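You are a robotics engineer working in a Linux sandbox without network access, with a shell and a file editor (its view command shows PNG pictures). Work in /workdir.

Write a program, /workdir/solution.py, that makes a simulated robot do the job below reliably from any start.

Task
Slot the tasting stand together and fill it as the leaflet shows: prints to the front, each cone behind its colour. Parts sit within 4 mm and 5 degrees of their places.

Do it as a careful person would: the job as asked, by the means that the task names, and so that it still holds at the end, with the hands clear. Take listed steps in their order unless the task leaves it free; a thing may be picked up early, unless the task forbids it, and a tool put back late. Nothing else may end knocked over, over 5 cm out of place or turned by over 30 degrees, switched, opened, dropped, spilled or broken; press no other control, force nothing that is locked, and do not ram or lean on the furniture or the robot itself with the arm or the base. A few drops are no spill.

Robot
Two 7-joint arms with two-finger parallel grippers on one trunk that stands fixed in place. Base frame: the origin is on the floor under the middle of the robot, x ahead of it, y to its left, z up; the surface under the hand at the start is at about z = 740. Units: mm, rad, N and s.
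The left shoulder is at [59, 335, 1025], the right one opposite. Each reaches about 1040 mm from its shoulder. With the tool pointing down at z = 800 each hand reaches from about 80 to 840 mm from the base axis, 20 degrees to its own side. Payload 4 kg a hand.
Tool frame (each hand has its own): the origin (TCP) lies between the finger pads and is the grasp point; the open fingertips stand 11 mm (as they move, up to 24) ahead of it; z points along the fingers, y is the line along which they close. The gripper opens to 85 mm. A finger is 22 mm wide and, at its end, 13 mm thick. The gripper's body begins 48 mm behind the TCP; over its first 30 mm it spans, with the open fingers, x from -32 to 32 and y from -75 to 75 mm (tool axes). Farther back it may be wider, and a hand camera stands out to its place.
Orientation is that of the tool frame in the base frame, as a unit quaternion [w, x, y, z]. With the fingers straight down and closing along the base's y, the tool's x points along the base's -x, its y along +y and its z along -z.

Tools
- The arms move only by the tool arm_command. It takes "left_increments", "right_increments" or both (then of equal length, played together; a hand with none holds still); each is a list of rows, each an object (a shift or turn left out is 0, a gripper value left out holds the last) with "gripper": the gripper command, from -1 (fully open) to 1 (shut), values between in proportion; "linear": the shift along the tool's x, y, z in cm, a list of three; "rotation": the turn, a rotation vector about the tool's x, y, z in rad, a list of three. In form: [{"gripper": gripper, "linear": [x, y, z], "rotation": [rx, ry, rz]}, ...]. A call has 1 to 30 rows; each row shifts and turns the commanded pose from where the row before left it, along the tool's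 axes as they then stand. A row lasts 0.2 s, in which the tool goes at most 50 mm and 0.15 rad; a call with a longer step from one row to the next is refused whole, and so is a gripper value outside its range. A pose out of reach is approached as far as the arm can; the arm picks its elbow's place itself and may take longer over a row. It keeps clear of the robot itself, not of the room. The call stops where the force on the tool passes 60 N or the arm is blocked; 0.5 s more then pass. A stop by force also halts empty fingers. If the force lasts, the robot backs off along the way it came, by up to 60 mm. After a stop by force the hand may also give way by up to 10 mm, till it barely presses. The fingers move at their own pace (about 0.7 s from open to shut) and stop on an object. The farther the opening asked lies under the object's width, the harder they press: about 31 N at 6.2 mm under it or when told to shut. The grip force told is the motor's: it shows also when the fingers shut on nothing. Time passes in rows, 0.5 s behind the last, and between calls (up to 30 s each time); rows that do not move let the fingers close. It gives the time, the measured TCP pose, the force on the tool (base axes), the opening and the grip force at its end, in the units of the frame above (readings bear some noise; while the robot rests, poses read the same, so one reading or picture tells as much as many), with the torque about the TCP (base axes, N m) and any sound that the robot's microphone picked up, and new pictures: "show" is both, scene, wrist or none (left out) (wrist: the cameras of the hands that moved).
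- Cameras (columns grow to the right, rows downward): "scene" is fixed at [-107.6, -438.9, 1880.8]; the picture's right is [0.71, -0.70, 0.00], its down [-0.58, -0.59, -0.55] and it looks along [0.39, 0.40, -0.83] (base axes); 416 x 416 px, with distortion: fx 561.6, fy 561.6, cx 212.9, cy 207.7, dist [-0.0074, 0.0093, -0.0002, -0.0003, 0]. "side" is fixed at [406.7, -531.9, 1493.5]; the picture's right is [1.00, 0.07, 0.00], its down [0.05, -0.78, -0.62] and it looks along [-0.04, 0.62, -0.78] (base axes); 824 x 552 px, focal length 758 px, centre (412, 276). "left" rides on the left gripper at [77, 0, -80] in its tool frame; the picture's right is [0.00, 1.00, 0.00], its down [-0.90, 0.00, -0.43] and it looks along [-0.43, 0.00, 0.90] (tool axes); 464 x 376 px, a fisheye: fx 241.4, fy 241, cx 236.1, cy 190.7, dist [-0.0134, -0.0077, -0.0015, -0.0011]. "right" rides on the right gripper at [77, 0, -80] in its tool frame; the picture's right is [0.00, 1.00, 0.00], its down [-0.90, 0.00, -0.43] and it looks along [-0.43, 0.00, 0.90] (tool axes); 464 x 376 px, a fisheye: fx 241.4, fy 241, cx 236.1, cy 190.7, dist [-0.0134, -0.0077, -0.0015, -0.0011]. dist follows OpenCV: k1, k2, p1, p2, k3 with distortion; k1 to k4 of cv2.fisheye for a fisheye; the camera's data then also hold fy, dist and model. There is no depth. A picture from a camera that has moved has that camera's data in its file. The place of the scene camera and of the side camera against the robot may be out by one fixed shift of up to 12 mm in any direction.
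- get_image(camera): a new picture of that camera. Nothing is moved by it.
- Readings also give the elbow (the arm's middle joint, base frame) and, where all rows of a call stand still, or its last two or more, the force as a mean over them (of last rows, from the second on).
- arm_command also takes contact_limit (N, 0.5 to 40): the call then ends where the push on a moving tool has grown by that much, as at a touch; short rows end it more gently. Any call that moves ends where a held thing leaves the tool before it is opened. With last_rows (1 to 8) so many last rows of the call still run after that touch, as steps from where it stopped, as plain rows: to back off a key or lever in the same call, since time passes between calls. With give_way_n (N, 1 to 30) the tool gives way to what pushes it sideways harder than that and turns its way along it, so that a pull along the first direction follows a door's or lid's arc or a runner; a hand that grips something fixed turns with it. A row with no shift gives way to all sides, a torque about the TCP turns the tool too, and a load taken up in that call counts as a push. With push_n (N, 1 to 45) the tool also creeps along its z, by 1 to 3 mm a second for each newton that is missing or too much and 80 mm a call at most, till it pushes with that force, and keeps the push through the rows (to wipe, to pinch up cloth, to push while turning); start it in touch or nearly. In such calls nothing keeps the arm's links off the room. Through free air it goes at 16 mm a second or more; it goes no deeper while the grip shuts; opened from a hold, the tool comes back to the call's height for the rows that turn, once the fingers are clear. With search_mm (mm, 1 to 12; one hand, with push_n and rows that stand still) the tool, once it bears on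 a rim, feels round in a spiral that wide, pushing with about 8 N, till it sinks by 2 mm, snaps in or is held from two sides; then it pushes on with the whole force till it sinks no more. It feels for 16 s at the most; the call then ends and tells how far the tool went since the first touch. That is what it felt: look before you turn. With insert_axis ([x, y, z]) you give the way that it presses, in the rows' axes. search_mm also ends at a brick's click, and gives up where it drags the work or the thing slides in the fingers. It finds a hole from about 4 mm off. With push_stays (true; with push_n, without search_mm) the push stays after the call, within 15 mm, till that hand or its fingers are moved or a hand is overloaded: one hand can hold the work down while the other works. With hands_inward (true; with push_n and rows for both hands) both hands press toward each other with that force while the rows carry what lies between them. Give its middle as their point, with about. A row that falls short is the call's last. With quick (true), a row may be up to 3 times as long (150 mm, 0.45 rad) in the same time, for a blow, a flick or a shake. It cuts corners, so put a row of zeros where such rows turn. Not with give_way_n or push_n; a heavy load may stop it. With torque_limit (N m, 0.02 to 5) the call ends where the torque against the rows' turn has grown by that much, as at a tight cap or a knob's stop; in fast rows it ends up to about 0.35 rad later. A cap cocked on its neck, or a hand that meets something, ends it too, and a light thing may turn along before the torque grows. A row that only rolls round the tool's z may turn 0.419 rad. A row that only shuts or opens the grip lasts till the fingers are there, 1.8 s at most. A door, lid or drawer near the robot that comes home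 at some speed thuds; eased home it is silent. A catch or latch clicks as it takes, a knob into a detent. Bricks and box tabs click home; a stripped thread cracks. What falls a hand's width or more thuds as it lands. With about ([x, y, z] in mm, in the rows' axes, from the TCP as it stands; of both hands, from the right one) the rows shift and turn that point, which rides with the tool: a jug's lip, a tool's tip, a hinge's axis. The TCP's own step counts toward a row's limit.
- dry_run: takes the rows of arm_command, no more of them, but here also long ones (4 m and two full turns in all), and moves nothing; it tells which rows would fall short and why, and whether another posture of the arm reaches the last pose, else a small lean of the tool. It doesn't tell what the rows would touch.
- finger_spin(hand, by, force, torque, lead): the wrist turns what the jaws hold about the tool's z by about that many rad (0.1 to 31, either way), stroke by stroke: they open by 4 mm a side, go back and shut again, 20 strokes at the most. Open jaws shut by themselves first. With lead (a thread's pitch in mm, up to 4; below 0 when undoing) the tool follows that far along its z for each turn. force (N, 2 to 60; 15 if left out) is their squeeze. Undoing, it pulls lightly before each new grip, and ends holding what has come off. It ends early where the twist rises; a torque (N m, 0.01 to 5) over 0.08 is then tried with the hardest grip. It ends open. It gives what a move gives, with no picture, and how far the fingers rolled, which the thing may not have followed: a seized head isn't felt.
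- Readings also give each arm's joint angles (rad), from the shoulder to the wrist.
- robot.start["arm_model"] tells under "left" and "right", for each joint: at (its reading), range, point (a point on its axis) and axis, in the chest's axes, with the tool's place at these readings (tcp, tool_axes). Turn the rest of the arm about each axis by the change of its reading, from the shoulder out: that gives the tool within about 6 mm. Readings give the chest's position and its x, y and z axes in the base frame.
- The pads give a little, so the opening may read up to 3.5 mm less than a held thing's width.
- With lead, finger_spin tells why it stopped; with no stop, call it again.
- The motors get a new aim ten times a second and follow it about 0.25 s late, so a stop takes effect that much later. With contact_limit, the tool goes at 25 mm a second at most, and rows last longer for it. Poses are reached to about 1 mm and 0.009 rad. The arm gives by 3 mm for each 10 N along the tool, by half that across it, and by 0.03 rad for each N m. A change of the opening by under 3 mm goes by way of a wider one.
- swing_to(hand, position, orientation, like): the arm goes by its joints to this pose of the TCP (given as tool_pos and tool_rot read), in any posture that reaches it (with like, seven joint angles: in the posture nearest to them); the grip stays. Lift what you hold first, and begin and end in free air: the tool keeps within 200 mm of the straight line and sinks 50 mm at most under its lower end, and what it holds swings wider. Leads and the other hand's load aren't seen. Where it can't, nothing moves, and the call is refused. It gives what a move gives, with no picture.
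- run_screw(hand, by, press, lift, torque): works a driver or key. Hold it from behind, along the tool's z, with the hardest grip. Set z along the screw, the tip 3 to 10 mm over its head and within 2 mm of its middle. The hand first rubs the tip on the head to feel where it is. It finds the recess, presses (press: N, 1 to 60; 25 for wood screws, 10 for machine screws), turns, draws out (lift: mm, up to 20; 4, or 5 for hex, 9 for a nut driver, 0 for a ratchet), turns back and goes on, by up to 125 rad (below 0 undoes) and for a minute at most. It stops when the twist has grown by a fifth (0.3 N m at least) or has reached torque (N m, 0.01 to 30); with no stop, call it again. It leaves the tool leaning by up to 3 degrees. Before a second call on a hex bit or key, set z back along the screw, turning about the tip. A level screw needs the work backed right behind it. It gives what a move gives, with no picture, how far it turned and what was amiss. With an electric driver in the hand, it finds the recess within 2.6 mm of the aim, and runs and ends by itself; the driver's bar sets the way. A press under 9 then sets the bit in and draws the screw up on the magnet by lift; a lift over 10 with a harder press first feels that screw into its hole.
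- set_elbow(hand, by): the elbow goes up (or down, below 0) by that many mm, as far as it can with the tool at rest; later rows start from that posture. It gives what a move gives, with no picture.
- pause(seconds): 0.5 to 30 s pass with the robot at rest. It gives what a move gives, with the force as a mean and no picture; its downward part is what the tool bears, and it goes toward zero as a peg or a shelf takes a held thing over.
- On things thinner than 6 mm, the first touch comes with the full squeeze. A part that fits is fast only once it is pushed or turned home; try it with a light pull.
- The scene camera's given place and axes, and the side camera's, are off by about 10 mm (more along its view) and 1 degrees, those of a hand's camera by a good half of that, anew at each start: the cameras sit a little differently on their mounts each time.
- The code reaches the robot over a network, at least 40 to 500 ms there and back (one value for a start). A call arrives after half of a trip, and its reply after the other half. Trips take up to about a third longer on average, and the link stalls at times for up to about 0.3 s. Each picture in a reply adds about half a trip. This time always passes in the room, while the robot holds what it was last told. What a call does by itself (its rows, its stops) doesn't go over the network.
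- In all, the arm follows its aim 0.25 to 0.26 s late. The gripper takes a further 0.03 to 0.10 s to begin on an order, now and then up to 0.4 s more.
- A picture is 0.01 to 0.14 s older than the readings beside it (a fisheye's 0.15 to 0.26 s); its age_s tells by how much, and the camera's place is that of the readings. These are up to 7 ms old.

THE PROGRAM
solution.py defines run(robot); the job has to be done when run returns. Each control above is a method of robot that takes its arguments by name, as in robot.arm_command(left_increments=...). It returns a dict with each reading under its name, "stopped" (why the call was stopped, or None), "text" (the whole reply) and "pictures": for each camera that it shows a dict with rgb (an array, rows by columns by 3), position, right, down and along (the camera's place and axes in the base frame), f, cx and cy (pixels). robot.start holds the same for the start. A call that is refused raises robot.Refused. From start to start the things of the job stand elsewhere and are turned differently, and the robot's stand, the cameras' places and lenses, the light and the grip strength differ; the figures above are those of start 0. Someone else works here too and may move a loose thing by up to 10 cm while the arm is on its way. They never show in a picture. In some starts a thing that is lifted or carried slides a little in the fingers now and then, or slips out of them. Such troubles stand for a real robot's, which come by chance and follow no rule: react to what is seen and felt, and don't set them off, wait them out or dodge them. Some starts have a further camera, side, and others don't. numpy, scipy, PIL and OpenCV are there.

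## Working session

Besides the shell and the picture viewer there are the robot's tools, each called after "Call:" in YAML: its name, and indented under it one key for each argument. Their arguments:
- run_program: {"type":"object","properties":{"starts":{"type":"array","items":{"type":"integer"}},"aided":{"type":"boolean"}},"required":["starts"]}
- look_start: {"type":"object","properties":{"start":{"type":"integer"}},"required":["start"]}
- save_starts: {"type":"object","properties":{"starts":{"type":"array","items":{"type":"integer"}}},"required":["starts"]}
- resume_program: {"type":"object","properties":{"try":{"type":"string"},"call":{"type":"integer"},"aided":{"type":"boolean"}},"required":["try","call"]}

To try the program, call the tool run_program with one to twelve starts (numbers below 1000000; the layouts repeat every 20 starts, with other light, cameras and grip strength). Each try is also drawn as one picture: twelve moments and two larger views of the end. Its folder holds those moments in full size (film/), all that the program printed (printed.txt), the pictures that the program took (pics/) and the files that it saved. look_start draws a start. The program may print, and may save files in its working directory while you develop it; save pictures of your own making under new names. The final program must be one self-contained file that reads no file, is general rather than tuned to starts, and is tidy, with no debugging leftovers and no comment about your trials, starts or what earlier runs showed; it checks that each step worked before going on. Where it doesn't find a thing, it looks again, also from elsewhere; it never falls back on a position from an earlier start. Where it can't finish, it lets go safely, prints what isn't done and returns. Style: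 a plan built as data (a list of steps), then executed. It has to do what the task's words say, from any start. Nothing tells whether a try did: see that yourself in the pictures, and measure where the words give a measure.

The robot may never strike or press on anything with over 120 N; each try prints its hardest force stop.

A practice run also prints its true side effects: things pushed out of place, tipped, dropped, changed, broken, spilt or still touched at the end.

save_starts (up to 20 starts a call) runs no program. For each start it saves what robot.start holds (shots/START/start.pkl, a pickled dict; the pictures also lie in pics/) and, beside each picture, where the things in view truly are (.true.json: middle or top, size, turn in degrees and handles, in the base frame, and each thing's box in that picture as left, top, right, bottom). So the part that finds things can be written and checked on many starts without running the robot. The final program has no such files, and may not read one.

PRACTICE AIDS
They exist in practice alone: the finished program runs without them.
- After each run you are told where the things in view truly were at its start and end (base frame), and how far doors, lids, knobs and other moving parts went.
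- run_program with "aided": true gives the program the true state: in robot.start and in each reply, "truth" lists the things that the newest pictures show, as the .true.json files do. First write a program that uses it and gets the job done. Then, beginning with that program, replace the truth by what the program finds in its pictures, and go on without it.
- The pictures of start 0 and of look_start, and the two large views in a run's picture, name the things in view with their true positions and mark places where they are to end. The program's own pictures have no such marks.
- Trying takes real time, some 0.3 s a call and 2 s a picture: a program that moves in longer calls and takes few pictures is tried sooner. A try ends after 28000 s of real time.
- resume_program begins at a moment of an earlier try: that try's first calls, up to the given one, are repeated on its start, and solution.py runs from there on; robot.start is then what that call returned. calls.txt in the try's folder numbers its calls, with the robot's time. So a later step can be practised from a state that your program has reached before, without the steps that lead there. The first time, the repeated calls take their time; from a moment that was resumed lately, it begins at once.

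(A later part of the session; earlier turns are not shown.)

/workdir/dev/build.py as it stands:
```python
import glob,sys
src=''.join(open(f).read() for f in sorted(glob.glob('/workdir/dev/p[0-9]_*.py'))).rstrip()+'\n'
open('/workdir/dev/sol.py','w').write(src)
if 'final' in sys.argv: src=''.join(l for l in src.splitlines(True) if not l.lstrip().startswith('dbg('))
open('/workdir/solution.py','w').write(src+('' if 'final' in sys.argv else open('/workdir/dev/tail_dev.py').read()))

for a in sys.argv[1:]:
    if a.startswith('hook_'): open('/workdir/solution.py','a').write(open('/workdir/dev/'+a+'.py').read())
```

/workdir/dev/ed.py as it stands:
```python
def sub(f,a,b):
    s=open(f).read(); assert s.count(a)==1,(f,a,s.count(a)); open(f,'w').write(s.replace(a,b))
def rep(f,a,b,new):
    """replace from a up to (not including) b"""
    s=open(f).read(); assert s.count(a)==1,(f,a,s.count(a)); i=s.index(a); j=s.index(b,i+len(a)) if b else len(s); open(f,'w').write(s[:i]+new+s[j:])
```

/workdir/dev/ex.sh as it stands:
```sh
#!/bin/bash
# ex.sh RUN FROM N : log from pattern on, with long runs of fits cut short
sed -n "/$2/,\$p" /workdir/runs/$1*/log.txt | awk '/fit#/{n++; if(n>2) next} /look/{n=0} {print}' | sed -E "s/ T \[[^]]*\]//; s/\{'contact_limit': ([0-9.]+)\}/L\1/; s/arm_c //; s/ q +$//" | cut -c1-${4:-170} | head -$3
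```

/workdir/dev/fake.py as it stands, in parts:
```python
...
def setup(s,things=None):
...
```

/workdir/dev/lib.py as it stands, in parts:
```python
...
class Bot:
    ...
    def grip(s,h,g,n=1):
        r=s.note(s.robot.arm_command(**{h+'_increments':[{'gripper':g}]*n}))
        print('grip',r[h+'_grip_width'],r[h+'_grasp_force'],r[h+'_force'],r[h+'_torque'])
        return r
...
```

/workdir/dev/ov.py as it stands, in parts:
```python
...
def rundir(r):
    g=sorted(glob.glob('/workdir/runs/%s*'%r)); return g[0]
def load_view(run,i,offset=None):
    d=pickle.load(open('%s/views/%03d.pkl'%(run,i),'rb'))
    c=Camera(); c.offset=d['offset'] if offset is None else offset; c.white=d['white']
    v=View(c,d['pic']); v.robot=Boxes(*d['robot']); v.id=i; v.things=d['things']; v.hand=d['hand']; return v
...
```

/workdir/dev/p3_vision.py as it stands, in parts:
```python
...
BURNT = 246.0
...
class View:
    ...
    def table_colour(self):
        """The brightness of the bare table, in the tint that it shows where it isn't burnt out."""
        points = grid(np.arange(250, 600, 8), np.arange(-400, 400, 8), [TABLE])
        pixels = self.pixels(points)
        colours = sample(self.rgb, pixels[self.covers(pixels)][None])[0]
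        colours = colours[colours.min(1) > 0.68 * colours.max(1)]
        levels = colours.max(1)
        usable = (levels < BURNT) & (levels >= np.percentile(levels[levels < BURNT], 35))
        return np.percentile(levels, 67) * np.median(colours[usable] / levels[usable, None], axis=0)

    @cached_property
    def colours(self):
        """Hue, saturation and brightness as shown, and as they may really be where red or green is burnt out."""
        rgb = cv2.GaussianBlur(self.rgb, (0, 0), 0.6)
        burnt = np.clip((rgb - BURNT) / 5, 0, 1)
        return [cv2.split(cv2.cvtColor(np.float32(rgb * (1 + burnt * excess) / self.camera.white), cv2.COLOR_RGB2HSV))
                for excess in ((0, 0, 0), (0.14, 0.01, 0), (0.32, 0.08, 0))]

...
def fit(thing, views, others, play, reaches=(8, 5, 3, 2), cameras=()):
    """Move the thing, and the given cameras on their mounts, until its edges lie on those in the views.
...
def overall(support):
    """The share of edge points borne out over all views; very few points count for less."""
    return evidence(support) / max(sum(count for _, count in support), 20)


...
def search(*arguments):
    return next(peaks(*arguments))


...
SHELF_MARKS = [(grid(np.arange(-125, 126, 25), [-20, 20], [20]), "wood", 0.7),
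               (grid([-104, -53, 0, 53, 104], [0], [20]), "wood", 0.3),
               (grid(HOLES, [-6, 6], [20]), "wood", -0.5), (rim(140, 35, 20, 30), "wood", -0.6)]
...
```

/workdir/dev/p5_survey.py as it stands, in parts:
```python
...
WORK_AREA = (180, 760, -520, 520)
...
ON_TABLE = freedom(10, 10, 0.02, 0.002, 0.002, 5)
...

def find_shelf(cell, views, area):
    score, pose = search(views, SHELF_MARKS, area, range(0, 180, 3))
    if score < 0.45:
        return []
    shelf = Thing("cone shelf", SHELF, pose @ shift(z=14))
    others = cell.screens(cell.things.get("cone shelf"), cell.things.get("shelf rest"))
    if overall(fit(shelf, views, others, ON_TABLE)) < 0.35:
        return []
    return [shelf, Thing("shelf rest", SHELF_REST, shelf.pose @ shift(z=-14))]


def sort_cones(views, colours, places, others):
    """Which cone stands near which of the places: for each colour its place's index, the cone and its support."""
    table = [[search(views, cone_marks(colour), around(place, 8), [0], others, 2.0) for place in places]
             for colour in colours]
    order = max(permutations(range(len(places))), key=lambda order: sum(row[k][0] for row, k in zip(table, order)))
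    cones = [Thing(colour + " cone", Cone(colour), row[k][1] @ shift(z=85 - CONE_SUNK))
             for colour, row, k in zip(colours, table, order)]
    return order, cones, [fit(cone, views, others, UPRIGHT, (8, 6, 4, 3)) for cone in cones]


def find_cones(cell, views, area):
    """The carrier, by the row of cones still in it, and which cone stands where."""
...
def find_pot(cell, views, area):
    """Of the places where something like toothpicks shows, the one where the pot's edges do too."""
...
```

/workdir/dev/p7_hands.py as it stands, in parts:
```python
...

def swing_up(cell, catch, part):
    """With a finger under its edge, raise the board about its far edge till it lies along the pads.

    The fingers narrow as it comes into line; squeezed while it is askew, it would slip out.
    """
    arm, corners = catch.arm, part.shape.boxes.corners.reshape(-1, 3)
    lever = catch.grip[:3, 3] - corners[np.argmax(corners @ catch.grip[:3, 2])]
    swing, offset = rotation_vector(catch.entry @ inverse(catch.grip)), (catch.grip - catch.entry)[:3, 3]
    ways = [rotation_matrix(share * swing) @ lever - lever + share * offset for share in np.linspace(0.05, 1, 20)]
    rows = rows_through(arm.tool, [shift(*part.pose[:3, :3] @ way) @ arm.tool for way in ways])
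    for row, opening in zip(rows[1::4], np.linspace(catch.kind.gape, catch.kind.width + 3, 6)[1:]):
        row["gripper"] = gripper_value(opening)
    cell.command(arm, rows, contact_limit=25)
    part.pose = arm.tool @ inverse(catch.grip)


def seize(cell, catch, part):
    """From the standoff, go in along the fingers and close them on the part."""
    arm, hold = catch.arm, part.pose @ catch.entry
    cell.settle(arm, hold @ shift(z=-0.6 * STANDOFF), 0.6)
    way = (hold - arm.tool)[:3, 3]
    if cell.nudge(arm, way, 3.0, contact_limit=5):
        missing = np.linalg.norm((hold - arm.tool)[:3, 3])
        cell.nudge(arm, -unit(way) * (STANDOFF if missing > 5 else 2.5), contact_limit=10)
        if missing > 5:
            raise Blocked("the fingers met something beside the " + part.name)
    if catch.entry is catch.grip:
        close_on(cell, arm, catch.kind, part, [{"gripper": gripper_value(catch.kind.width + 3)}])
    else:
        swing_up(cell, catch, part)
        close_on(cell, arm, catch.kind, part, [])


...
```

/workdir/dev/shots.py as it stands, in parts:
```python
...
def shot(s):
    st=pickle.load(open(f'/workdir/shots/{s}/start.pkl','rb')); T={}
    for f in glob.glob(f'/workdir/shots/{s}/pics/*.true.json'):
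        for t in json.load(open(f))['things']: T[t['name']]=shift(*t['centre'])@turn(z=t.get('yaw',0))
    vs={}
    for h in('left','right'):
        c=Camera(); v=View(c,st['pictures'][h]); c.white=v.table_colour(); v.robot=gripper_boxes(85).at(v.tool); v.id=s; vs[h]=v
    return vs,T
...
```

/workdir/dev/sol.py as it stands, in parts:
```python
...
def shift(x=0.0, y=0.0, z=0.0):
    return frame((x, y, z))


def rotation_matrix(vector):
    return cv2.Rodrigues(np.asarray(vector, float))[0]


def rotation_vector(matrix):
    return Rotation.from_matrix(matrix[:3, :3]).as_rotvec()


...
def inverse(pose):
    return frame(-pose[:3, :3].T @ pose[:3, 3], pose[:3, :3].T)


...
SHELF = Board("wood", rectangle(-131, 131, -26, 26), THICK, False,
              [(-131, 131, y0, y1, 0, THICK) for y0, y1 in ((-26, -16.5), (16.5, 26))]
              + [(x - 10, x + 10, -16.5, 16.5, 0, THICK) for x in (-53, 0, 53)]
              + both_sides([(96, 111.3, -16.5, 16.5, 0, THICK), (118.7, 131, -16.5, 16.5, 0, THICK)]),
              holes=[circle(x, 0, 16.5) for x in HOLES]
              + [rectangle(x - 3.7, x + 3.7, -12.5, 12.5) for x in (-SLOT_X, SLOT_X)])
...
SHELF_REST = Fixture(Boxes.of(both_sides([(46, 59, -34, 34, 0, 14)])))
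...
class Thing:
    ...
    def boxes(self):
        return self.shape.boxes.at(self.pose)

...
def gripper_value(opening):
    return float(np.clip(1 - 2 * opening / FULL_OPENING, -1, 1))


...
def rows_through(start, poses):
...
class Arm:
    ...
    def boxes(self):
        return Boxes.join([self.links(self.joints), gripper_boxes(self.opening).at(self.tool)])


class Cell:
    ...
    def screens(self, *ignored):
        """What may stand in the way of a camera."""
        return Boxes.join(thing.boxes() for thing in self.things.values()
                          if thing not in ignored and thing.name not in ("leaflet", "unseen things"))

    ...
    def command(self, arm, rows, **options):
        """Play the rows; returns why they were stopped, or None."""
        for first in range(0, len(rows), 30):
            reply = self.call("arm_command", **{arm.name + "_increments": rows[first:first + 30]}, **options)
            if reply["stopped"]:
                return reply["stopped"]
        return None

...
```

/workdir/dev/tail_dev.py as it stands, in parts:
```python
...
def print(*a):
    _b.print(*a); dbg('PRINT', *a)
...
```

View /workdir/v.png

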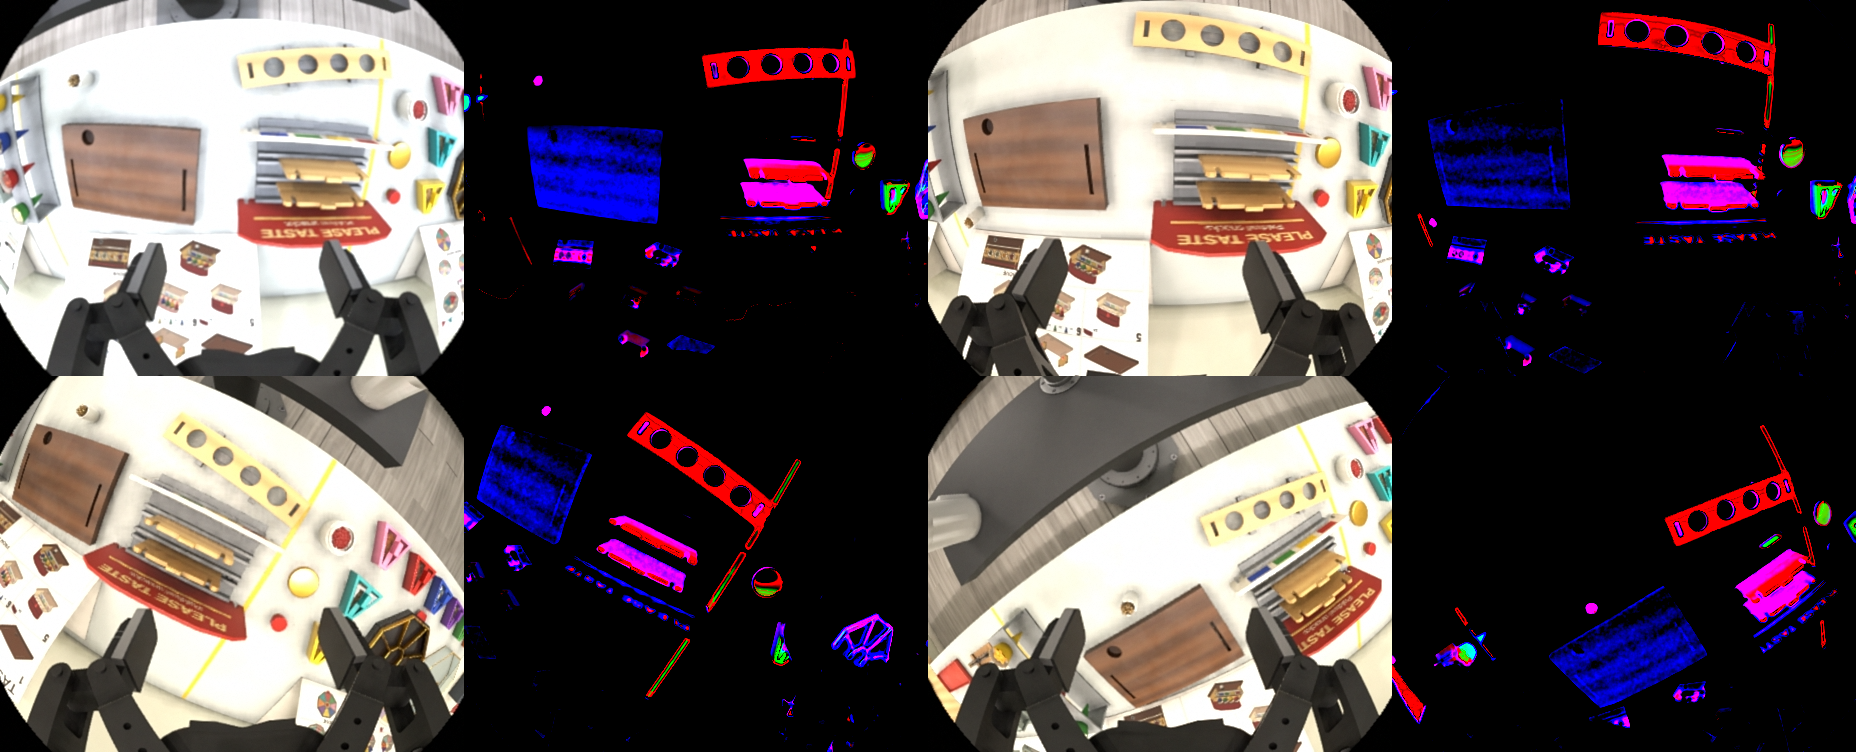

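```bash
cd /workdir/dev; export OMP_NUM_THREADS=1; python3 - <<'EOF'
from ed import *
sub('p3_vision.py','''        levels = colours.max(1)
        usable = (levels < BURNT) & (levels >= np.percentile(levels[levels < BURNT], 35))
        return np.percentile(levels, 67) * np.median(colours[usable] / levels[usable, None], axis=0)
''','''        levels = colours.max(1)
        usual = np.percentile(levels, 67)
        weights = np.exp(-((levels - min(usual, BURNT - 14)) / 8.0) ** 2)
        return usual * np.average(colours / levels[:, None], axis=0, weights=weights)
''')
rep('p5_survey.py','def find_shelf(','def sort_cones','''def find_shelf(cell, views, area):
    score, pose = search(views, SHELF_MARKS, area, range(0, 180, 3))
    shelf = Thing("cone shelf", SHELF, pose @ shift(z=14))
    others = cell.screens(cell.things.get("cone shelf"), cell.things.get("shelf rest"))
    if score < 0.2 or overall(fit(shelf, views, others, ON_TABLE)) < (0.35 if score > 0.45 else 0.6):
        return []
    return [shelf, Thing("shelf rest", SHELF_REST, shelf.pose @ shift(z=-14))]


''')
EOF
python3 build.py; cat > t12.py <<'EOF'
from shots import *
Q=[]
for run in sorted(glob.glob('/workdir/runs/0[23]*')):
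    for i in (0,1):
        try: v=load_view(run,i)
        except Exception: continue
        q=v.table_colour()/v.camera.white; Q.append((*q,q[0]/q[2]))
        if abs(q-1).max()>0.015: print(run[-11:],i,v.camera.white,v.table_colour())
print(len(Q),np.percentile(Q,[0,2,50,98,100],axis=0).round(3).tolist())
for s in (1124,1059,16,1109,1077): print(s,[v.camera.white for v in shot(s)[0].values()])
run=rundir('030_start72'); cell,_,vs=setup(run,'plinth',range(12))
for v in vs: v.camera.white=(vs[0] if v.hand==vs[0].hand else vs[1]).table_colour()
sol.dbg=print
print(search(vs,SHELF_MARKS,WORK_AREA,range(0,180,3))[0],[(t.name,t.pose[:3,3]) for t in find_shelf(cell,vs,WORK_AREA)])
cell.homes={}
print([(t.name,t.pose[:3,3]) for t in find_cones(cell,vs,WORK_AREA)],[(t.name,t.pose[:3,3]) for t in find_pot(cell,vs,WORK_AREA)])
EOF
python3 t12.py; ./ex.sh 030_start60 "   rescue" 22 170; ./ex.sh 030_start65 "   rescue" 16 170
```

```text
021_start16 0 [213.79 218.36 206.13] [210.9  215.93 215.69]
021_start16 1 [184.01 184.13 181.34] [179.92 181.46 183.3 ]
025_start56 1 [150.19 151.98 149.85] [147.69 149.72 149.2 ]
027_start63 0 [200.38 203.6  193.19] [200.01 203.39 197.19]
028_start63 0 [200.29 203.81 193.35] [199.59 203.2  197.59]
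029_start63 0 [200.89 203.67 192.71] [200.08 203.52 197.56]
029_start69 0 [133.26 155.92 156.87] [134.27 155.06 154.48]
142 [[0.978, 0.985, 0.985, 0.943], [0.988, 0.989, 0.988, 0.974], [0.998, 0.997, 0.997, 1.001], [1.002, 1.0, 1.021, 1.014], [1.009, 1.0, 1.046, 1.023]]
1124 [array([247.16, 249.68, 249.26], dtype=float32), array([166.64, 164.2 , 164.59], dtype=float32)]
1059 [array([254.48, 245.92, 227.89], dtype=float32), array([206.55, 209.77, 202.03], dtype=float32)]
16 [array([224.61, 229.87, 230.66], dtype=float32), array([192.61, 198.  , 198.11], dtype=float32)]
1109 [array([196.6 , 186.81, 174.28], dtype=float32), array([247.12, 234.85, 217.97], dtype=float32)]
1077 [array([238.33, 237.09, 235.73], dtype=float32), array([174.26, 179.91, 182.31], dtype=float32)]
0.668703556060791 [('cone shelf', array([359.17, 194.85, 754.  ])), ('shelf rest', array([359.17, 194.85, 740.  ]))]
   cones? 0.63 0.4 [ 448. -348.]
   cones? 0.57 0.36 [ 520. -344.]
   cones? 0.52 0.28 [560. 352.]
   cones? 0.49 0.26 [588. 280.]
   cones? 0.48 0.29 [536. 424.]
   pot? 0.89 0.4 [ 388. -100.]
   pot? 0.78 0.35 [644. -68.]
   pot? 0.72 0.28 [ 384. -468.]
   pot? 0.66 0.25 [504. 444.]
   pot? 0.64 0.18 [ 388. -520.]
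   pot? 0.63 0.26 [ 284. -416.]
[] []
   rescue left [(6.0, array([118.,   0.,  34.]), array([-1.,  0.,  0.])), (6.0, array([ 0.,  0., 95.]), array([ 0.,  0., -1.]))]
#173 542s l 2  [489.4, 434.4, 976.8] F [0.1, 0.4, -0.2] w 38.9 0.0
#174 548s l 24  [543.7, 152.1, 828.0] F [0.2, 0.1, 0.3] w 38.9 0.1 q [0.7, 1.1, 0.1, 1.0, 0.3, 1.6, -0.9] 
#175 549s l 2  [543.7, 152.1, 828.2] F [0.3, -0.4, -0.2] w 38.9 0.0
look 51 left [543.7 151.5 827.9|15.2 t39.8]
  fit#292 sign board [47, 48, 49, 50, 51] [533.3 318.1 766.5|-75.2 t89.9] d [ 0.   0.1  0.   0.1  0.  -0.1] 0.95/142 0.86/137 0.98/141 0.90/148 0.79/127
  fit#293 sign board [51] [533.3 318.2 766.5|-75.2 t89.9] d [-0.  0. -0.  0. -0. -0.] 0.76/126
#176 551s l 6 L6 [538.1, 167.4, 809.4] F [0.2, 0.3, 0.1] w 38.9 0.1
#177 555s l 14 L5 [532.6, 189.2, 781.9] F [0.8, 0.2, 0.3] w 38.9 0.1 q [0.6, 1.1, 0.1, 1.2, 0.4, 1.4, -0.9] 
#178 564s l 20 L25 [512.4, 269.6, 976.1] F [-0.5, 0.8, 0.1] w 8.4 0.0 q [0.6, 0.7, 0.2, 1.3, 0.4, 1.6, -0.7] 
#179 566s l 4  [512.6, 269.3, 976.3] F [-0.5, -0.6, -0.1] w 0.0 29.0
#180 567s l 2  [512.6, 269.3, 976.4] F [0.3, 0.7, 0.2] w 38.9 0.2
TROUBLE Moved("the sign board isn't where it was")
#181 572s l 19  [291.5, 640.2, 1088.4] F [-0.2, 0.2, -0.4] w 38.9 0.1 q [-0.5, 0.2, 0.6, 1.5, -0.1, 1.4, 0.2] 
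#182 574s swing l 0  [291.8, 640.2, 1088.2] F [-0.5, -0.2, 0.6] w 38.9 0.1 q [-0.9, 0.2, 0.0, 1.5, -0.0, 1.4, 0.1] 
#183 576s l 2  [291.8, 640.2, 1088.0] F [0.0, 0.0, 0.2] w 84.8 0.1
#184 582s l 29  [516.7, 362.9, 1045.9] F [0.0, -0.3, 0.1] w 84.8 0.0 q [-0.5, 0.6, -0.7, 1.2, 0.2, 1.6, 2.5] 
#185 584s l 2  [516.6, 363.0, 1046.1] F [0.0, 0.3, 0.1] w 84.8 0.0
look 52 left [516.4 363.0 1046.3|-150.2 t9.8]
#186 590s l 30  [445.4, 365.0, 999.1] F [0.7, 0.8, 0.1] w 84.8 0.0 q [-0.1, 0.3, 0.1, 1.7, -0.2, 1.3, -0.9] 
#187 595s l 17  [410.0, 366.4, 976.0] F [0.4, 0.6, 0.2] w 84.8 0.0 q [0.0, -0.0, 0.2, 2.2, -0.1, 0.6, -2.9] 
#188 596s l 2  [410.1, 366.5, 975.9] F [-0.1, 0.5, 0.8] w 84.8 0.0
   rescue right [(6.0, array([ 85.,   0., 112.]), array([ 0.,  0., -1.]))]
#171 514s r 2  [290.0, -640.2, 1090.3] F [-0.6, 0.1, -0.7] w 44.3 0.0
#172 521s r 30  [469.0, 165.9, 884.1] F [0.8, 0.2, 1.2] w 44.3 0.0 q [0.7, 0.9, -0.7, 1.5, 1.4, 1.1, -0.4] 
#173 523s r 4  [468.8, 165.6, 825.7] F [0.0, 0.9, 0.3] w 44.3 0.0
#174 524s r 2  [468.9, 165.6, 826.0] F [0.3, -0.4, -0.5] w 44.3 0.1
look 50 right [468.7 165.6 826.2|97.4 t39.3]
  fit#137 sign board [46, 47, 48, 49, 50] [606.6 271.4 767.4|-82.2 t90.0] d [ 0.   0.8  0.2  0.6 -0.   0.1] 0.94/142 0.88/137 0.93/107 0.95/148 0.98/83
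  fit#138 sign board [50] [606.6 271.4 767.4|-82.2 t90.0] d [ 0.   0.1  0.   0.  -0.  -0. ] 0.98/83
#175 526s r 5 L6 [478.5, 167.5, 806.4] F [0.6, 0.9, 0.8] w 44.3 0.2
#176 528s r 3 L6 [479.0, 169.0, 806.7] F [0.2, 0.3, 0.9] w 44.3 0.1
#177 529s r 3 L6 [479.6, 168.2, 807.7] F [0.5, 0.3, -0.2] w 44.3 0.1
#178 533s r 15 L5 [502.4, 171.6, 779.4] F [0.1, 0.2, 0.0] w 44.3 0.0 q [0.7, 1.1, -0.6, 1.5, 1.6, 1.0, -0.5] 
#179 537s r 20 L25 [534.4, 175.3, 871.5] F [-0.1, -0.1, 0.0] w 8.4 0.5 q [0.7, 1.0, -0.7, 1.4, 1.5, 1.0, -0.2] 
#180 539s r 4  [533.9, 175.5, 871.4] F [-0.4, 0.5, 0.0] w 6.0 33.2
#181 544s r 20 L12 [533.5, 175.2, 941.2] F [-0.2, -0.2, -1.4] w 6.0 33.6 q [0.7, 0.9, -0.8, 1.3, 1.4, 1.1, -0.1] 
#182 548s l 17  [288.7, 637.3, 1089.5] F [0.1, -0.3, 0.2] w 85.4 0.1 q [-0.9, 0.2, 0.1, 1.5, -0.0, 1.4, 0.1] 
```

```bash
cd /workdir/dev; export OMP_NUM_THREADS=1; python3 -c "import mujoco" 2>&1 | tail -1; python3 - <<'EOF'
from ed import *
rep('p7_hands.py','def swing_up(cell, catch, part):','def seize(cell','''def swing_up(cell, catch, part):
    """With a finger under its edge, raise the board about its far edge till it lies along the pads.

    The hand keeps pushing it a little, so that it stays on the finger, and only shuts once it is halfway in line.
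    """
    arm, corners, inward = catch.arm, part.shape.boxes.corners.reshape(-1, 3), catch.grip[:3, 2]
    lever = catch.grip[:3, 3] - corners[np.argmax(corners @ inward)]
    swing = rotation_vector(catch.entry @ inverse(catch.grip))
    lead = (catch.grip - catch.entry)[:3, 3] + 14 * inward
    ways = [rotation_matrix(share * swing) @ lever - lever + min(2 * share, 1) * lead
            for share in np.linspace(0.05, 1, 20)]
    rows = rows_through(arm.tool, [shift(*part.pose[:3, :3] @ way) @ arm.tool for way in ways])
    for row, share in zip(rows[2::3], (0.8, 0.6, 0.0)):
        row["gripper"] = gripper_value(share * catch.kind.gape)
    cell.command(arm, rows, contact_limit=25)
    part.pose = arm.tool @ inverse(catch.grip)


''')
EOF
python3 build.py; sed -i 's/^run=rundir.*/run=rundir("030_start72"); cell,_,vs=setup(run,"plinth",range(12)); O={v.hand:v.camera.offset for v in [load_view(run,i) for i in (12,13)]}\nfor v in vs: v.camera.offset=O[v.hand]/' t12.py; python3 t12.py | tail -12
```

```text
16 [array([224.61, 229.87, 230.66], dtype=float32), array([192.61, 198.  , 198.11], dtype=float32)]
1109 [array([196.6 , 186.81, 174.28], dtype=float32), array([247.12, 234.85, 217.97], dtype=float32)]
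1077 [array([238.33, 237.09, 235.73], dtype=float32), array([174.26, 179.91, 182.31], dtype=float32)]
0.8152904510498047 [('cone shelf', array([360.7 , 200.07, 754.  ])), ('shelf rest', array([360.7 , 200.07, 740.  ]))]
   cones? 0.73 0.77 [ 448. -344.]
   pot? 1.08 0.72 [ 384. -100.]
   pot? 0.89 0.38 [648. -68.]
   pot? 0.73 0.3 [ 656. -196.]
   pot? 0.69 0.33 [ 332. -356.]
   pot? 0.68 0.42 [512. 452.]
   pot? 0.65 0.38 [664. -28.]
[('red cone', array([ 486.98, -346.85,  755.5 ])), ('yellow cone', array([ 335.72, -350.52,  755.5 ])), ('green cone', array([ 562.66, -345.02,  755.5 ])), ('blue cone', array([ 411.4 , -348.69,  755.5 ])), ('carrier', array([ 449.19, -347.77,  740.  ]))] [('toothpick pot', array([384.58, -98.31, 740.88]))]
```

Call:
run_program:
  starts: [72,1124,1059,1109,1077,1047,1008,1087,1127,1042]

```text
start 72: the program ran to its end; ended at 934 s after 364 calls; force stops 0; side effects: none; picture: runs/038_start72/film.png
truly, at the start (base frame, mm): stand plinth middle [519.0, -109.0, 752.0], turned -86.0 degrees; side board middle [487.0, 196.0, 795.0], turned -87.0 degrees; side board middle [529.0, 198.0, 795.0], turned -87.0 degrees; label rail middle [445.0, 195.0, 771.0], turned -87.0 degrees; sign board middle [571.0, 200.0, 813.0], turned -87.0 degrees; cone shelf middle [361.0, 199.0, 757.0], turned -97.0 degrees; red sample cone middle [487.0, -346.0, 806.0], turned -88.0 degrees; yellow sample cone middle [335.0, -351.0, 806.0], turned -88.0 degrees; green sample cone middle [563.0, -344.0, 806.0], turned -88.0 degrees; blue sample cone middle [411.0, -348.0, 806.0], turned -88.0 degrees; toothpick pot middle [385.0, -99.0, 769.0], turned -21.0 degrees; cone carrier middle [449.0, -347.0, 782.0], turned -88.0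 degrees; board rest middle [508.0, 197.0, 752.0], turned -87.0 degrees; shelf rest middle [361.0, 199.0, 747.0], turned -97.0 degrees; leaflet middle [731.0, -139.0, 873.0], turned -90.0 degrees; cover knob middle [556.0, 400.0, 753.0], turned 90.0 degrees
truly, at the end (base frame, mm): stand plinth middle [520.0, -109.0, 752.0], turned -87.0 degrees; side board middle [545.0, -223.0, 798.0], turned -177.0 degrees; side board middle [532.0, 7.0, 798.0], turned 3.0 degrees; label rail middle [489.0, -111.0, 824.0], turned -87.0 degrees; sign board middle [588.0, -105.0, 866.0], turned -87.0 degrees; cone shelf middle [539.0, -107.0, 842.0], turned 93.0 degrees; red sample cone middle [534.0, -28.0, 826.0], turned -57.0 degrees; yellow sample cone middle [537.0, -81.0, 826.0], turned 94.0 degrees; green sample cone middle [540.0, -134.0, 826.0], turned 34.0 degrees; blue sample cone middle [544.0, -186.0, 826.0], turned 19.0 degrees; toothpick pot middle [458.0, -183.0, 777.0], turned 28.0 degrees; red snack pot middle [330.0, 623.0, 765.0], turned -87.0 degrees; blue snack pot middle [330.0, 734.0, 765.0], turned -94.0 degrees; burnt heating bar middle [336.0, -545.0, 756.0], turned -90.0 degrees; press arm middle [516.0, -695.0, 827.0], turned -90.0 degrees; pink snack pot middle [330.0, 510.0, 765.0], turned -88.0 degrees
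The stand is built and filled.

start 1124: the program ran to its end; ended at 1046 s after 331 calls; force stops 0; side effects: none; picture: runs/038_start1124/film.png
truly, at the start (base frame, mm): stand plinth middle [502.0, -74.0, 752.0], turned -98.0 degrees; side board middle [482.0, 262.0, 795.0], turned -92.0 degrees; side board middle [524.0, 261.0, 795.0], turned -92.0 degrees; label rail middle [440.0, 263.0, 771.0], turned -92.0 degrees; sign board middle [566.0, 259.0, 813.0], turned -92.0 degrees; cone shelf middle [321.0, 263.0, 757.0], turned -81.0 degrees; red sample cone middle [467.0, -315.0, 806.0], turned -93.0 degrees; yellow sample cone middle [316.0, -308.0, 806.0], turned -93.0 degrees; green sample cone middle [543.0, -318.0, 806.0], turned -93.0 degrees; blue sample cone middle [392.0, -312.0, 806.0], turned -93.0 degrees; toothpick pot middle [323.0, -132.0, 769.0], turned 104.0 degrees; board rest middle [503.0, 261.0, 752.0], turned -92.0 degrees; cone carrier middle [430.0, -313.0, 782.0], turned -93.0 degrees; shelf rest middle [321.0, 263.0, 747.0], turned -81.0 degrees; leaflet middle [742.0, -43.0, 873.0], turned -88.0 degrees; seed jar middle [371.0, 450.0, 763.0], turned -90.0 degrees
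truly, at the end (base frame, mm): stand plinth middle [502.0, -75.0, 752.0], turned -98.0 degrees; side board middle [505.0, -191.0, 798.0], turned -8.0 degrees; side board middle [536.0, 37.0, 798.0], turned 172.0 degrees; label rail middle [471.0, -71.0, 824.0], turned -98.0 degrees; sign board middle [570.0, -84.0, 866.0], turned -98.0 degrees; cone shelf middle [521.0, -77.0, 842.0], turned -98.0 degrees; red sample cone middle [531.0, 2.0, 826.0], turned -68.0 degrees; yellow sample cone middle [525.0, -51.0, 826.0], turned 83.0 degrees; green sample cone middle [517.0, -103.0, 826.0], turned 23.0 degrees; blue sample cone middle [510.0, -157.0, 826.0], turned 38.0 degrees; toothpick pot middle [428.0, -136.0, 777.0], turned -67.0 degrees; red snack pot middle [330.0, 673.0, 765.0], turned -87.0 degrees; pink snack pot middle [330.0, 560.0, 765.0], turned -88.0 degrees; press arm middle [516.0, -645.0, 827.0], turned -90.0 degrees; blue snack pot middle [330.0, 784.0, 765.0], turned -94.0 degrees; burnt heating bar middle [336.0, -495.0, 756.0], turned -90.0 degrees
The stand is built and filled.

start 1059: the program ran to its end; ended at 847 s after 336 calls; force stops 0; side effects: none; picture: runs/038_start1059/film.png
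truly, at the start (base frame, mm): stand plinth middle [537.0, -20.0, 752.0], turned -90.0 degrees; side board middle [534.0, 323.0, 795.0], turned -90.0 degrees; side board middle [576.0, 323.0, 795.0], turned -90.0 degrees; label rail middle [492.0, 323.0, 771.0], turned -90.0 degrees; sign board middle [618.0, 323.0, 813.0], turned -90.0 degrees; cone shelf middle [362.0, 298.0, 757.0], turned -95.0 degrees; red sample cone middle [523.0, -271.0, 806.0], turned -92.0 degrees; yellow sample cone middle [371.0, -264.0, 806.0], turned -92.0 degrees; green sample cone middle [599.0, -274.0, 806.0], turned -92.0 degrees; blue sample cone middle [447.0, -268.0, 806.0], turned -92.0 degrees; toothpick pot middle [653.0, -192.0, 769.0], turned -179.0 degrees; board rest middle [555.0, 323.0, 752.0], turned -90.0 degrees; shelf rest middle [362.0, 298.0, 747.0], turned -95.0 degrees; cone carrier middle [485.0, -269.0, 782.0], turned -92.0 degrees; seed jar middle [421.0, 500.0, 763.0], turned -90.0 degrees; jar lid middle [521.0, 500.0, 746.0], turned 90.0 degrees
truly, at the end (base frame, mm): stand plinth middle [537.0, -20.0, 752.0], turned -90.0 degrees; side board middle [556.0, -135.0, 798.0], turned -180.0 degrees; side board middle [555.0, 95.0, 798.0], turned -180.0 degrees; label rail middle [505.0, -20.0, 824.0], turned -90.0 degrees; sign board middle [605.0, -20.0, 866.0], turned -90.0 degrees; cone shelf middle [555.0, -19.0, 842.0], turned 90.0 degrees; red sample cone middle [555.0, 60.0, 826.0], turned -90.0 degrees; yellow sample cone middle [555.0, 8.0, 826.0], turned 28.0 degrees; green sample cone middle [555.0, -46.0, 826.0], turned -90.0 degrees; blue sample cone middle [555.0, -99.0, 826.0], turned -90.0 degrees; toothpick pot middle [471.0, -90.0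, 777.0], turned 105.0 degrees; pink snack pot middle [380.0, 610.0, 765.0], turned -88.0 degrees; red snack pot middle [380.0, 722.0, 765.0], turned -87.0 degrees; red scrap tray middle [389.0, -725.0, 751.0], turned -90.0 degrees; seed jar middle [421.0, 500.0, 763.0], turned -90.0 degrees; press arm middle [566.0, -595.0, 827.0], turned -90.0 degrees
The stand is built and filled.

start 1109: the program ran to its end; ended at 946 s after 362 calls; force stops 0; side effects: none; picture: runs/038_start1109/film.png
truly, at the start (base frame, mm): stand plinth middle [477.0, 5.0, 752.0], turned -15.0 degrees; side board middle [506.0, 279.0, 795.0], turned -80.0 degrees; side board middle [547.0, 286.0, 795.0], turned -80.0 degrees; label rail middle [465.0, 271.0, 771.0], turned -80.0 degrees; sign board middle [589.0, 293.0, 813.0], turned -80.0 degrees; cone shelf middle [314.0, 298.0, 757.0], turned -83.0 degrees; red sample cone middle [464.0, -211.0, 806.0], turned -98.0 degrees; yellow sample cone middle [313.0, -191.0, 806.0], turned -98.0 degrees; green sample cone middle [539.0, -221.0, 806.0], turned -98.0 degrees; blue sample cone middle [389.0, -201.0, 806.0], turned -98.0 degrees; toothpick pot middle [432.0, -358.0, 769.0], turned 11.0 degrees; cone carrier middle [426.0, -206.0, 782.0], turned -98.0 degrees; board rest middle [527.0, 282.0, 752.0], turned -80.0 degrees; shelf rest middle [314.0, 298.0, 747.0], turned -83.0 degrees; leaflet middle [747.0, 13.0, 873.0], turned -89.0 degrees; burnt heating bar middle [336.0, -445.0, 756.0], turned -90.0 degrees
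truly, at the end (base frame, mm): stand plinth middle [477.0, 5.0, 752.0], turned -15.0 degrees; side board middle [593.0, -8.0, 798.0], turned -105.0 degrees; side board middle [371.0, 53.0, 798.0], turned 75.0 degrees; label rail middle [469.0, -26.0, 824.0], turned -15.0 degrees; sign board middle [495.0, 70.0, 866.0], turned -15.0 degrees; cone shelf middle [482.0, 22.0, 842.0], turned 165.0 degrees; red sample cone middle [405.0, 43.0, 826.0], turned -16.0 degrees; yellow sample cone middle [456.0, 29.0, 826.0], turned -29.0 degrees; green sample cone middle [508.0, 15.0, 826.0], turned -15.0 degrees; blue sample cone middle [559.0, 1.0, 826.0], turned -30.0 degrees; toothpick pot middle [527.0, -76.0, 777.0], turned 175.0 degrees; pink snack pot middle [330.0, 610.0, 765.0], turned -88.0 degrees; press arm middle [516.0, -595.0, 827.0], turned -90.0 degrees; red scrap tray middle [339.0, -725.0, 751.0], turned -90.0 degrees; teal snack pot middle [443.0, 610.0, 765.0], turned -94.0 degrees; seed jar middle [371.0, 500.0, 763.0], turned -90.0 degrees
The stand is built and filled.

start 1077: the program ran to its end; ended at 2423 s after 724 calls; force stops 0; side effects: none; picture: runs/038_start1077/film.png
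truly, at the start (base frame, mm): stand plinth middle [458.0, -7.0, 752.0], turned -89.0 degrees; side board middle [418.0, 290.0, 795.0], turned -93.0 degrees; side board middle [460.0, 288.0, 795.0], turned -93.0 degrees; label rail middle [376.0, 293.0, 771.0], turned -93.0 degrees; sign board middle [502.0, 286.0, 813.0], turned -93.0 degrees; cone shelf middle [260.0, 257.0, 757.0], turned -97.0 degrees; red sample cone middle [412.0, -252.0, 806.0], turned -107.0 degrees; yellow sample cone middle [266.0, -208.0, 806.0], turned -107.0 degrees; green sample cone middle [484.0, -275.0, 806.0], turned -107.0 degrees; blue sample cone middle [339.0, -230.0, 806.0], turned -107.0 degrees; toothpick pot middle [328.0, 75.0, 769.0], turned -49.0 degrees; board rest middle [439.0, 289.0, 752.0], turned -93.0 degrees; cone carrier middle [375.0, -241.0, 782.0], turned -107.0 degrees; shelf rest middle [260.0, 257.0, 747.0], turned -97.0 degrees; leaflet middle [676.0, -28.0, 873.0], turned -89.0 degrees; cover knob middle [506.0, 500.0, 753.0], turned 90.0 degrees
truly, at the end (base frame, mm): stand plinth middle [459.0, 7.0, 752.0], turned -90.0 degrees; side board middle [422.0, -57.0, 767.0], turned -179.0 degrees; side board middle [477.0, 120.0, 799.0], turned -180.0 degrees; label rail middle [428.0, 3.0, 812.0], turned -90.0 degrees; sign board middle [501.0, 285.0, 813.0], turned -93.0 degrees; cone shelf middle [260.0, 257.0, 757.0], turned -97.0 degrees; red sample cone middle [412.0, -252.0, 806.0], turned -107.0 degrees; yellow sample cone middle [266.0, -208.0, 806.0], turned -107.0 degrees; green sample cone middle [484.0, -275.0, 806.0], turned -107.0 degrees; blue sample cone middle [339.0, -230.0, 806.0], turned -107.0 degrees; toothpick pot middle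 [328.0, 75.0, 769.0], turned -49.0 degrees; press arm middle [466.0, -595.0, 827.0], turned -90.0 degrees; pink snack pot middle [280.0, 610.0, 765.0], turned -88.0 degrees; teal snack pot middle [393.0, 609.0, 765.0], turned -94.0 degrees; cloth cover middle [466.0, -610.0, 798.0], turned -90.0 degrees; seed jar middle [321.0, 500.0, 763.0], turned -90.0 degrees
Stopped: the label rail doesn't sit right.
Not in place: label rail, cone shelf, sign board, red cone, green cone, yellow cone, blue cone, toothpick pot.

start 1047: the program ran to its end; ended at 1079 s after 411 calls; force stops 0; side effects: none; picture: runs/038_start1047/film.png
truly, at the start (base frame, mm): stand plinth middle [516.0, 11.0, 752.0], turned -92.0 degrees; side board middle [503.0, 361.0, 795.0], turned -98.0 degrees; side board middle [545.0, 355.0, 795.0], turned -98.0 degrees; label rail middle [462.0, 367.0, 771.0], turned -98.0 degrees; sign board middle [586.0, 350.0, 813.0], turned -98.0 degrees; cone shelf middle [315.0, 297.0, 757.0], turned -99.0 degrees; red sample cone middle [460.0, -223.0, 806.0], turned -85.0 degrees; yellow sample cone middle [309.0, -236.0, 806.0], turned -85.0 degrees; green sample cone middle [536.0, -216.0, 806.0], turned -85.0 degrees; blue sample cone middle [385.0, -230.0, 806.0], turned -85.0 degrees; toothpick pot middle [307.0, -3.0, 769.0], turned -169.0 degrees; cone carrier middle [423.0, -226.0, 782.0], turned -85.0 degrees; board rest middle [524.0, 358.0, 752.0], turned -98.0 degrees; leaflet middle [738.0, 4.0, 873.0], turned -92.0 degrees; burnt heating bar middle [336.0, -395.0, 756.0], turned -90.0 degrees; card rest middle [336.0, -395.0, 746.0], turned -90.0 degrees
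truly, at the end (base frame, mm): stand plinth middle [515.0, 13.0, 752.0], turned -91.0 degrees; side board middle [532.0, -103.0, 798.0], turned 179.0 degrees; side board middle [535.0, 127.0, 798.0], turned -1.0 degrees; label rail middle [484.0, 13.0, 824.0], turned -91.0 degrees; sign board middle [583.0, 12.0, 866.0], turned -91.0 degrees; cone shelf middle [534.0, 13.0, 842.0], turned -91.0 degrees; red sample cone middle [535.0, 92.0, 826.0], turned -46.0 degrees; yellow sample cone middle [534.0, 39.0, 826.0], turned 85.0 degrees; green sample cone middle [533.0, -14.0, 826.0], turned 14.0 degrees; blue sample cone middle [534.0, -67.0, 826.0], turned 0.0 degrees; toothpick pot middle [450.0, -57.0, 777.0], turned -34.0 degrees; pink snack pot middle [330.0, 660.0, 765.0], turned -88.0 degrees; red scrap tray middle [339.0, -675.0, 751.0], turned -90.0 degrees; seed jar middle [371.0, 550.0, 763.0], turned -90.0 degrees; press arm middle [516.0, -545.0, 827.0], turned -90.0 degrees; red snack pot middle [330.0, 772.0, 765.0], turned -87.0 degrees
The stand is built and filled.

start 1008: the program ran to its end; ended at 1024 s after 322 calls; force stops 0; side effects: none; picture: runs/038_start1008/film.png
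truly, at the start (base frame, mm): stand plinth middle [401.0, -36.0, 752.0], turned -90.0 degrees; side board middle [452.0, 291.0, 795.0], turned -75.0 degrees; side board middle [493.0, 302.0, 795.0], turned -75.0 degrees; label rail middle [412.0, 280.0, 771.0], turned -75.0 degrees; sign board middle [533.0, 313.0, 813.0], turned -75.0 degrees; cone shelf middle [275.0, 291.0, 757.0], turned -80.0 degrees; red sample cone middle [439.0, -235.0, 806.0], turned -90.0 degrees; yellow sample cone middle [287.0, -235.0, 806.0], turned -90.0 degrees; green sample cone middle [515.0, -235.0, 806.0], turned -90.0 degrees; blue sample cone middle [363.0, -235.0, 806.0], turned -90.0 degrees; toothpick pot middle [453.0, -327.0, 769.0], turned -130.0 degrees; cone carrier middle [401.0, -235.0, 782.0], turned -90.0 degrees; board rest middle [473.0, 297.0, 752.0], turned -75.0 degrees; shelf rest middle [275.0, 291.0, 747.0], turned -80.0 degrees; leaflet middle [695.0, -20.0, 873.0], turned -90.0 degrees; burnt heating bar middle [286.0, -445.0, 756.0], turned -90.0 degrees
truly, at the end (base frame, mm): stand plinth middle [401.0, -36.0, 752.0], turned -90.0 degrees; side board middle [419.0, -152.0, 798.0], turned 180.0 degrees; side board middle [419.0, 78.0, 798.0], turned 180.0 degrees; label rail middle [369.0, -37.0, 824.0], turned -90.0 degrees; sign board middle [469.0, -37.0, 866.0], turned -90.0 degrees; cone shelf middle [420.0, -36.0, 842.0], turned -90.0 degrees; red sample cone middle [419.0, 44.0, 826.0], turned -45.0 degrees; yellow sample cone middle [420.0, -9.0, 826.0], turned 75.0 degrees; green sample cone middle [419.0, -63.0, 826.0], turned 15.0 degrees; blue sample cone middle [420.0, -115.0, 826.0], turned 45.0 degrees; toothpick pot middle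 [335.0, -105.0, 777.0], turned -40.0 degrees; press arm middle [466.0, -595.0, 827.0], turned -90.0 degrees; pink snack pot middle [280.0, 610.0, 765.0], turned -88.0 degrees; red snack pot middle [280.0, 723.0, 765.0], turned -87.0 degrees; cloth cover middle [466.0, -610.0, 798.0], turned -90.0 degrees; teal snack pot middle [393.0, 610.0, 765.0], turned -94.0 degrees
The stand is built and filled.

start 1087: the program ran to its end; ended at 892 s after 356 calls; force stops 0; side effects: none; picture: runs/038_start1087/film.png
truly, at the start (base frame, mm): stand plinth middle [516.0, 12.0, 752.0], turned -92.0 degrees; side board middle [503.0, 362.0, 795.0], turned -98.0 degrees; side board middle [545.0, 356.0, 795.0], turned -98.0 degrees; label rail middle [462.0, 368.0, 771.0], turned -98.0 degrees; sign board middle [586.0, 350.0, 813.0], turned -98.0 degrees; cone shelf middle [315.0, 297.0, 757.0], turned -99.0 degrees; red sample cone middle [460.0, -223.0, 806.0], turned -85.0 degrees; yellow sample cone middle [309.0, -236.0, 806.0], turned -85.0 degrees; green sample cone middle [536.0, -216.0, 806.0], turned -85.0 degrees; blue sample cone middle [385.0, -230.0, 806.0], turned -85.0 degrees; toothpick pot middle [307.0, -3.0, 769.0], turned -169.0 degrees; cone carrier middle [423.0, -226.0, 782.0], turned -85.0 degrees; board rest middle [524.0, 359.0, 752.0], turned -98.0 degrees; shelf rest middle [315.0, 297.0, 747.0], turned -99.0 degrees; leaflet middle [738.0, 4.0, 873.0], turned -92.0 degrees; burnt heating bar middle [336.0, -395.0, 756.0], turned -90.0 degrees
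truly, at the end (base frame, mm): stand plinth middle [516.0, 12.0, 752.0], turned -92.0 degrees; side board middle [530.0, -104.0, 798.0], turned 178.0 degrees; side board middle [539.0, 126.0, 798.0], turned 178.0 degrees; label rail middle [484.0, 13.0, 824.0], turned -92.0 degrees; sign board middle [584.0, 9.0, 866.0], turned -92.0 degrees; cone shelf middle [534.0, 11.0, 842.0], turned -92.0 degrees; red sample cone middle [537.0, 91.0, 826.0], turned -47.0 degrees; yellow sample cone middle [536.0, 39.0, 826.0], turned 86.0 degrees; green sample cone middle [533.0, -15.0, 826.0], turned 13.0 degrees; blue sample cone middle [531.0, -68.0, 826.0], turned 13.0 degrees; toothpick pot middle [448.0, -55.0, 777.0], turned -142.0 degrees; pink snack pot middle [330.0, 660.0, 765.0], turned -88.0 degrees; red scrap tray middle [339.0, -675.0, 751.0], turned -90.0 degrees; seed jar middle [371.0, 550.0, 763.0], turned -90.0 degrees; press arm middle [516.0, -545.0, 827.0], turned -90.0 degrees; red snack pot middle [330.0, 773.0, 765.0], turned -87.0 degrees
The stand is built and filled.

start 1127: the program ran to its end; ended at 1021 s after 398 calls; force stops 0; side effects: none; picture: runs/038_start1127/film.png
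truly, at the start (base frame, mm): stand plinth middle [516.0, 12.0, 752.0], turned -92.0 degrees; side board middle [503.0, 362.0, 795.0], turned -98.0 degrees; side board middle [545.0, 356.0, 795.0], turned -98.0 degrees; label rail middle [462.0, 368.0, 771.0], turned -98.0 degrees; sign board middle [586.0, 350.0, 813.0], turned -98.0 degrees; cone shelf middle [315.0, 297.0, 757.0], turned -99.0 degrees; red sample cone middle [460.0, -223.0, 806.0], turned -85.0 degrees; yellow sample cone middle [309.0, -236.0, 806.0], turned -85.0 degrees; green sample cone middle [536.0, -216.0, 806.0], turned -85.0 degrees; blue sample cone middle [385.0, -230.0, 806.0], turned -85.0 degrees; toothpick pot middle [307.0, -3.0, 769.0], turned -169.0 degrees; cone carrier middle [423.0, -226.0, 782.0], turned -85.0 degrees; leaflet middle [738.0, 4.0, 873.0], turned -92.0 degrees; board rest middle [524.0, 359.0, 752.0], turned -98.0 degrees; shelf rest middle [315.0, 297.0, 747.0], turned -99.0 degrees; burnt heating bar middle [336.0, -395.0, 756.0], turned -90.0 degrees
truly, at the end (base frame, mm): stand plinth middle [516.0, 12.0, 752.0], turned -93.0 degrees; side board middle [529.0, -104.0, 798.0], turned 177.0 degrees; side board middle [540.0, 126.0, 798.0], turned 177.0 degrees; label rail middle [485.0, 14.0, 824.0], turned -92.0 degrees; sign board middle [585.0, 9.0, 866.0], turned -92.0 degrees; cone shelf middle [534.0, 12.0, 842.0], turned -93.0 degrees; red sample cone middle [538.0, 91.0, 826.0], turned -47.0 degrees; yellow sample cone middle [535.0, 37.0, 826.0], turned 88.0 degrees; green sample cone middle [533.0, -15.0, 826.0], turned 13.0 degrees; blue sample cone middle [531.0, -67.0, 826.0], turned 27.0 degrees; toothpick pot middle [447.0, -54.0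, 777.0], turned -142.0 degrees; pink snack pot middle [330.0, 660.0, 765.0], turned -88.0 degrees; red scrap tray middle [339.0, -675.0, 751.0], turned -90.0 degrees; seed jar middle [371.0, 550.0, 763.0], turned -90.0 degrees; press arm middle [516.0, -545.0, 827.0], turned -90.0 degrees; red snack pot middle [330.0, 773.0, 765.0], turned -87.0 degrees
The stand is built and filled.

start 1042: the program ran to its end; ended at 948 s after 350 calls; force stops 0; side effects: none; picture: runs/038_start1042/film.png
truly, at the start (base frame, mm): stand plinth middle [403.0, -38.0, 752.0], turned -88.0 degrees; side board middle [416.0, 313.0, 795.0], turned -101.0 degrees; side board middle [458.0, 305.0, 795.0], turned -101.0 degrees; label rail middle [375.0, 320.0, 771.0], turned -101.0 degrees; sign board middle [499.0, 297.0, 813.0], turned -101.0 degrees; cone shelf middle [256.0, 296.0, 757.0], turned -89.0 degrees; red sample cone middle [439.0, -255.0, 806.0], turned -94.0 degrees; yellow sample cone middle [288.0, -244.0, 806.0], turned -94.0 degrees; green sample cone middle [515.0, -261.0, 806.0], turned -94.0 degrees; blue sample cone middle [364.0, -250.0, 806.0], turned -94.0 degrees; toothpick pot middle [274.0, -112.0, 769.0], turned 26.0 degrees; cone carrier middle [402.0, -253.0, 782.0], turned -94.0 degrees; leaflet middle [679.0, -125.0, 873.0], turned -86.0 degrees; board rest middle [437.0, 309.0, 752.0], turned -101.0 degrees; shelf rest middle [256.0, 296.0, 747.0], turned -89.0 degrees; burnt heating bar middle [286.0, -445.0, 756.0], turned -90.0 degrees
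truly, at the end (base frame, mm): stand plinth middle [405.0, -39.0, 752.0], turned -89.0 degrees; side board middle [425.0, -154.0, 798.0], turned 1.0 degrees; side board middle [421.0, 76.0, 798.0], turned -179.0 degrees; label rail middle [373.0, -40.0, 824.0], turned -89.0 degrees; sign board middle [473.0, -38.0, 866.0], turned -89.0 degrees; cone shelf middle [423.0, -39.0, 842.0], turned -89.0 degrees; red sample cone middle [421.0, 40.0, 826.0], turned -89.0 degrees; yellow sample cone middle [422.0, -13.0, 826.0], turned 31.0 degrees; green sample cone middle [422.0, -66.0, 826.0], turned -89.0 degrees; blue sample cone middle [424.0, -119.0, 826.0], turned 1.0 degrees; toothpick pot middle [340.0, -111.0, 777.0], turned 121.0 degrees; press arm middle [466.0, -595.0, 827.0], turned -90.0 degrees; pink snack pot middle [280.0, 610.0, 765.0], turned -88.0 degrees; red snack pot middle [280.0, 723.0, 765.0], turned -87.0 degrees; cloth cover middle [466.0, -610.0, 798.0], turned -90.0 degrees; teal snack pot middle [393.0, 610.0, 765.0], turned -94.0 degrees
The stand is built and filled.
```

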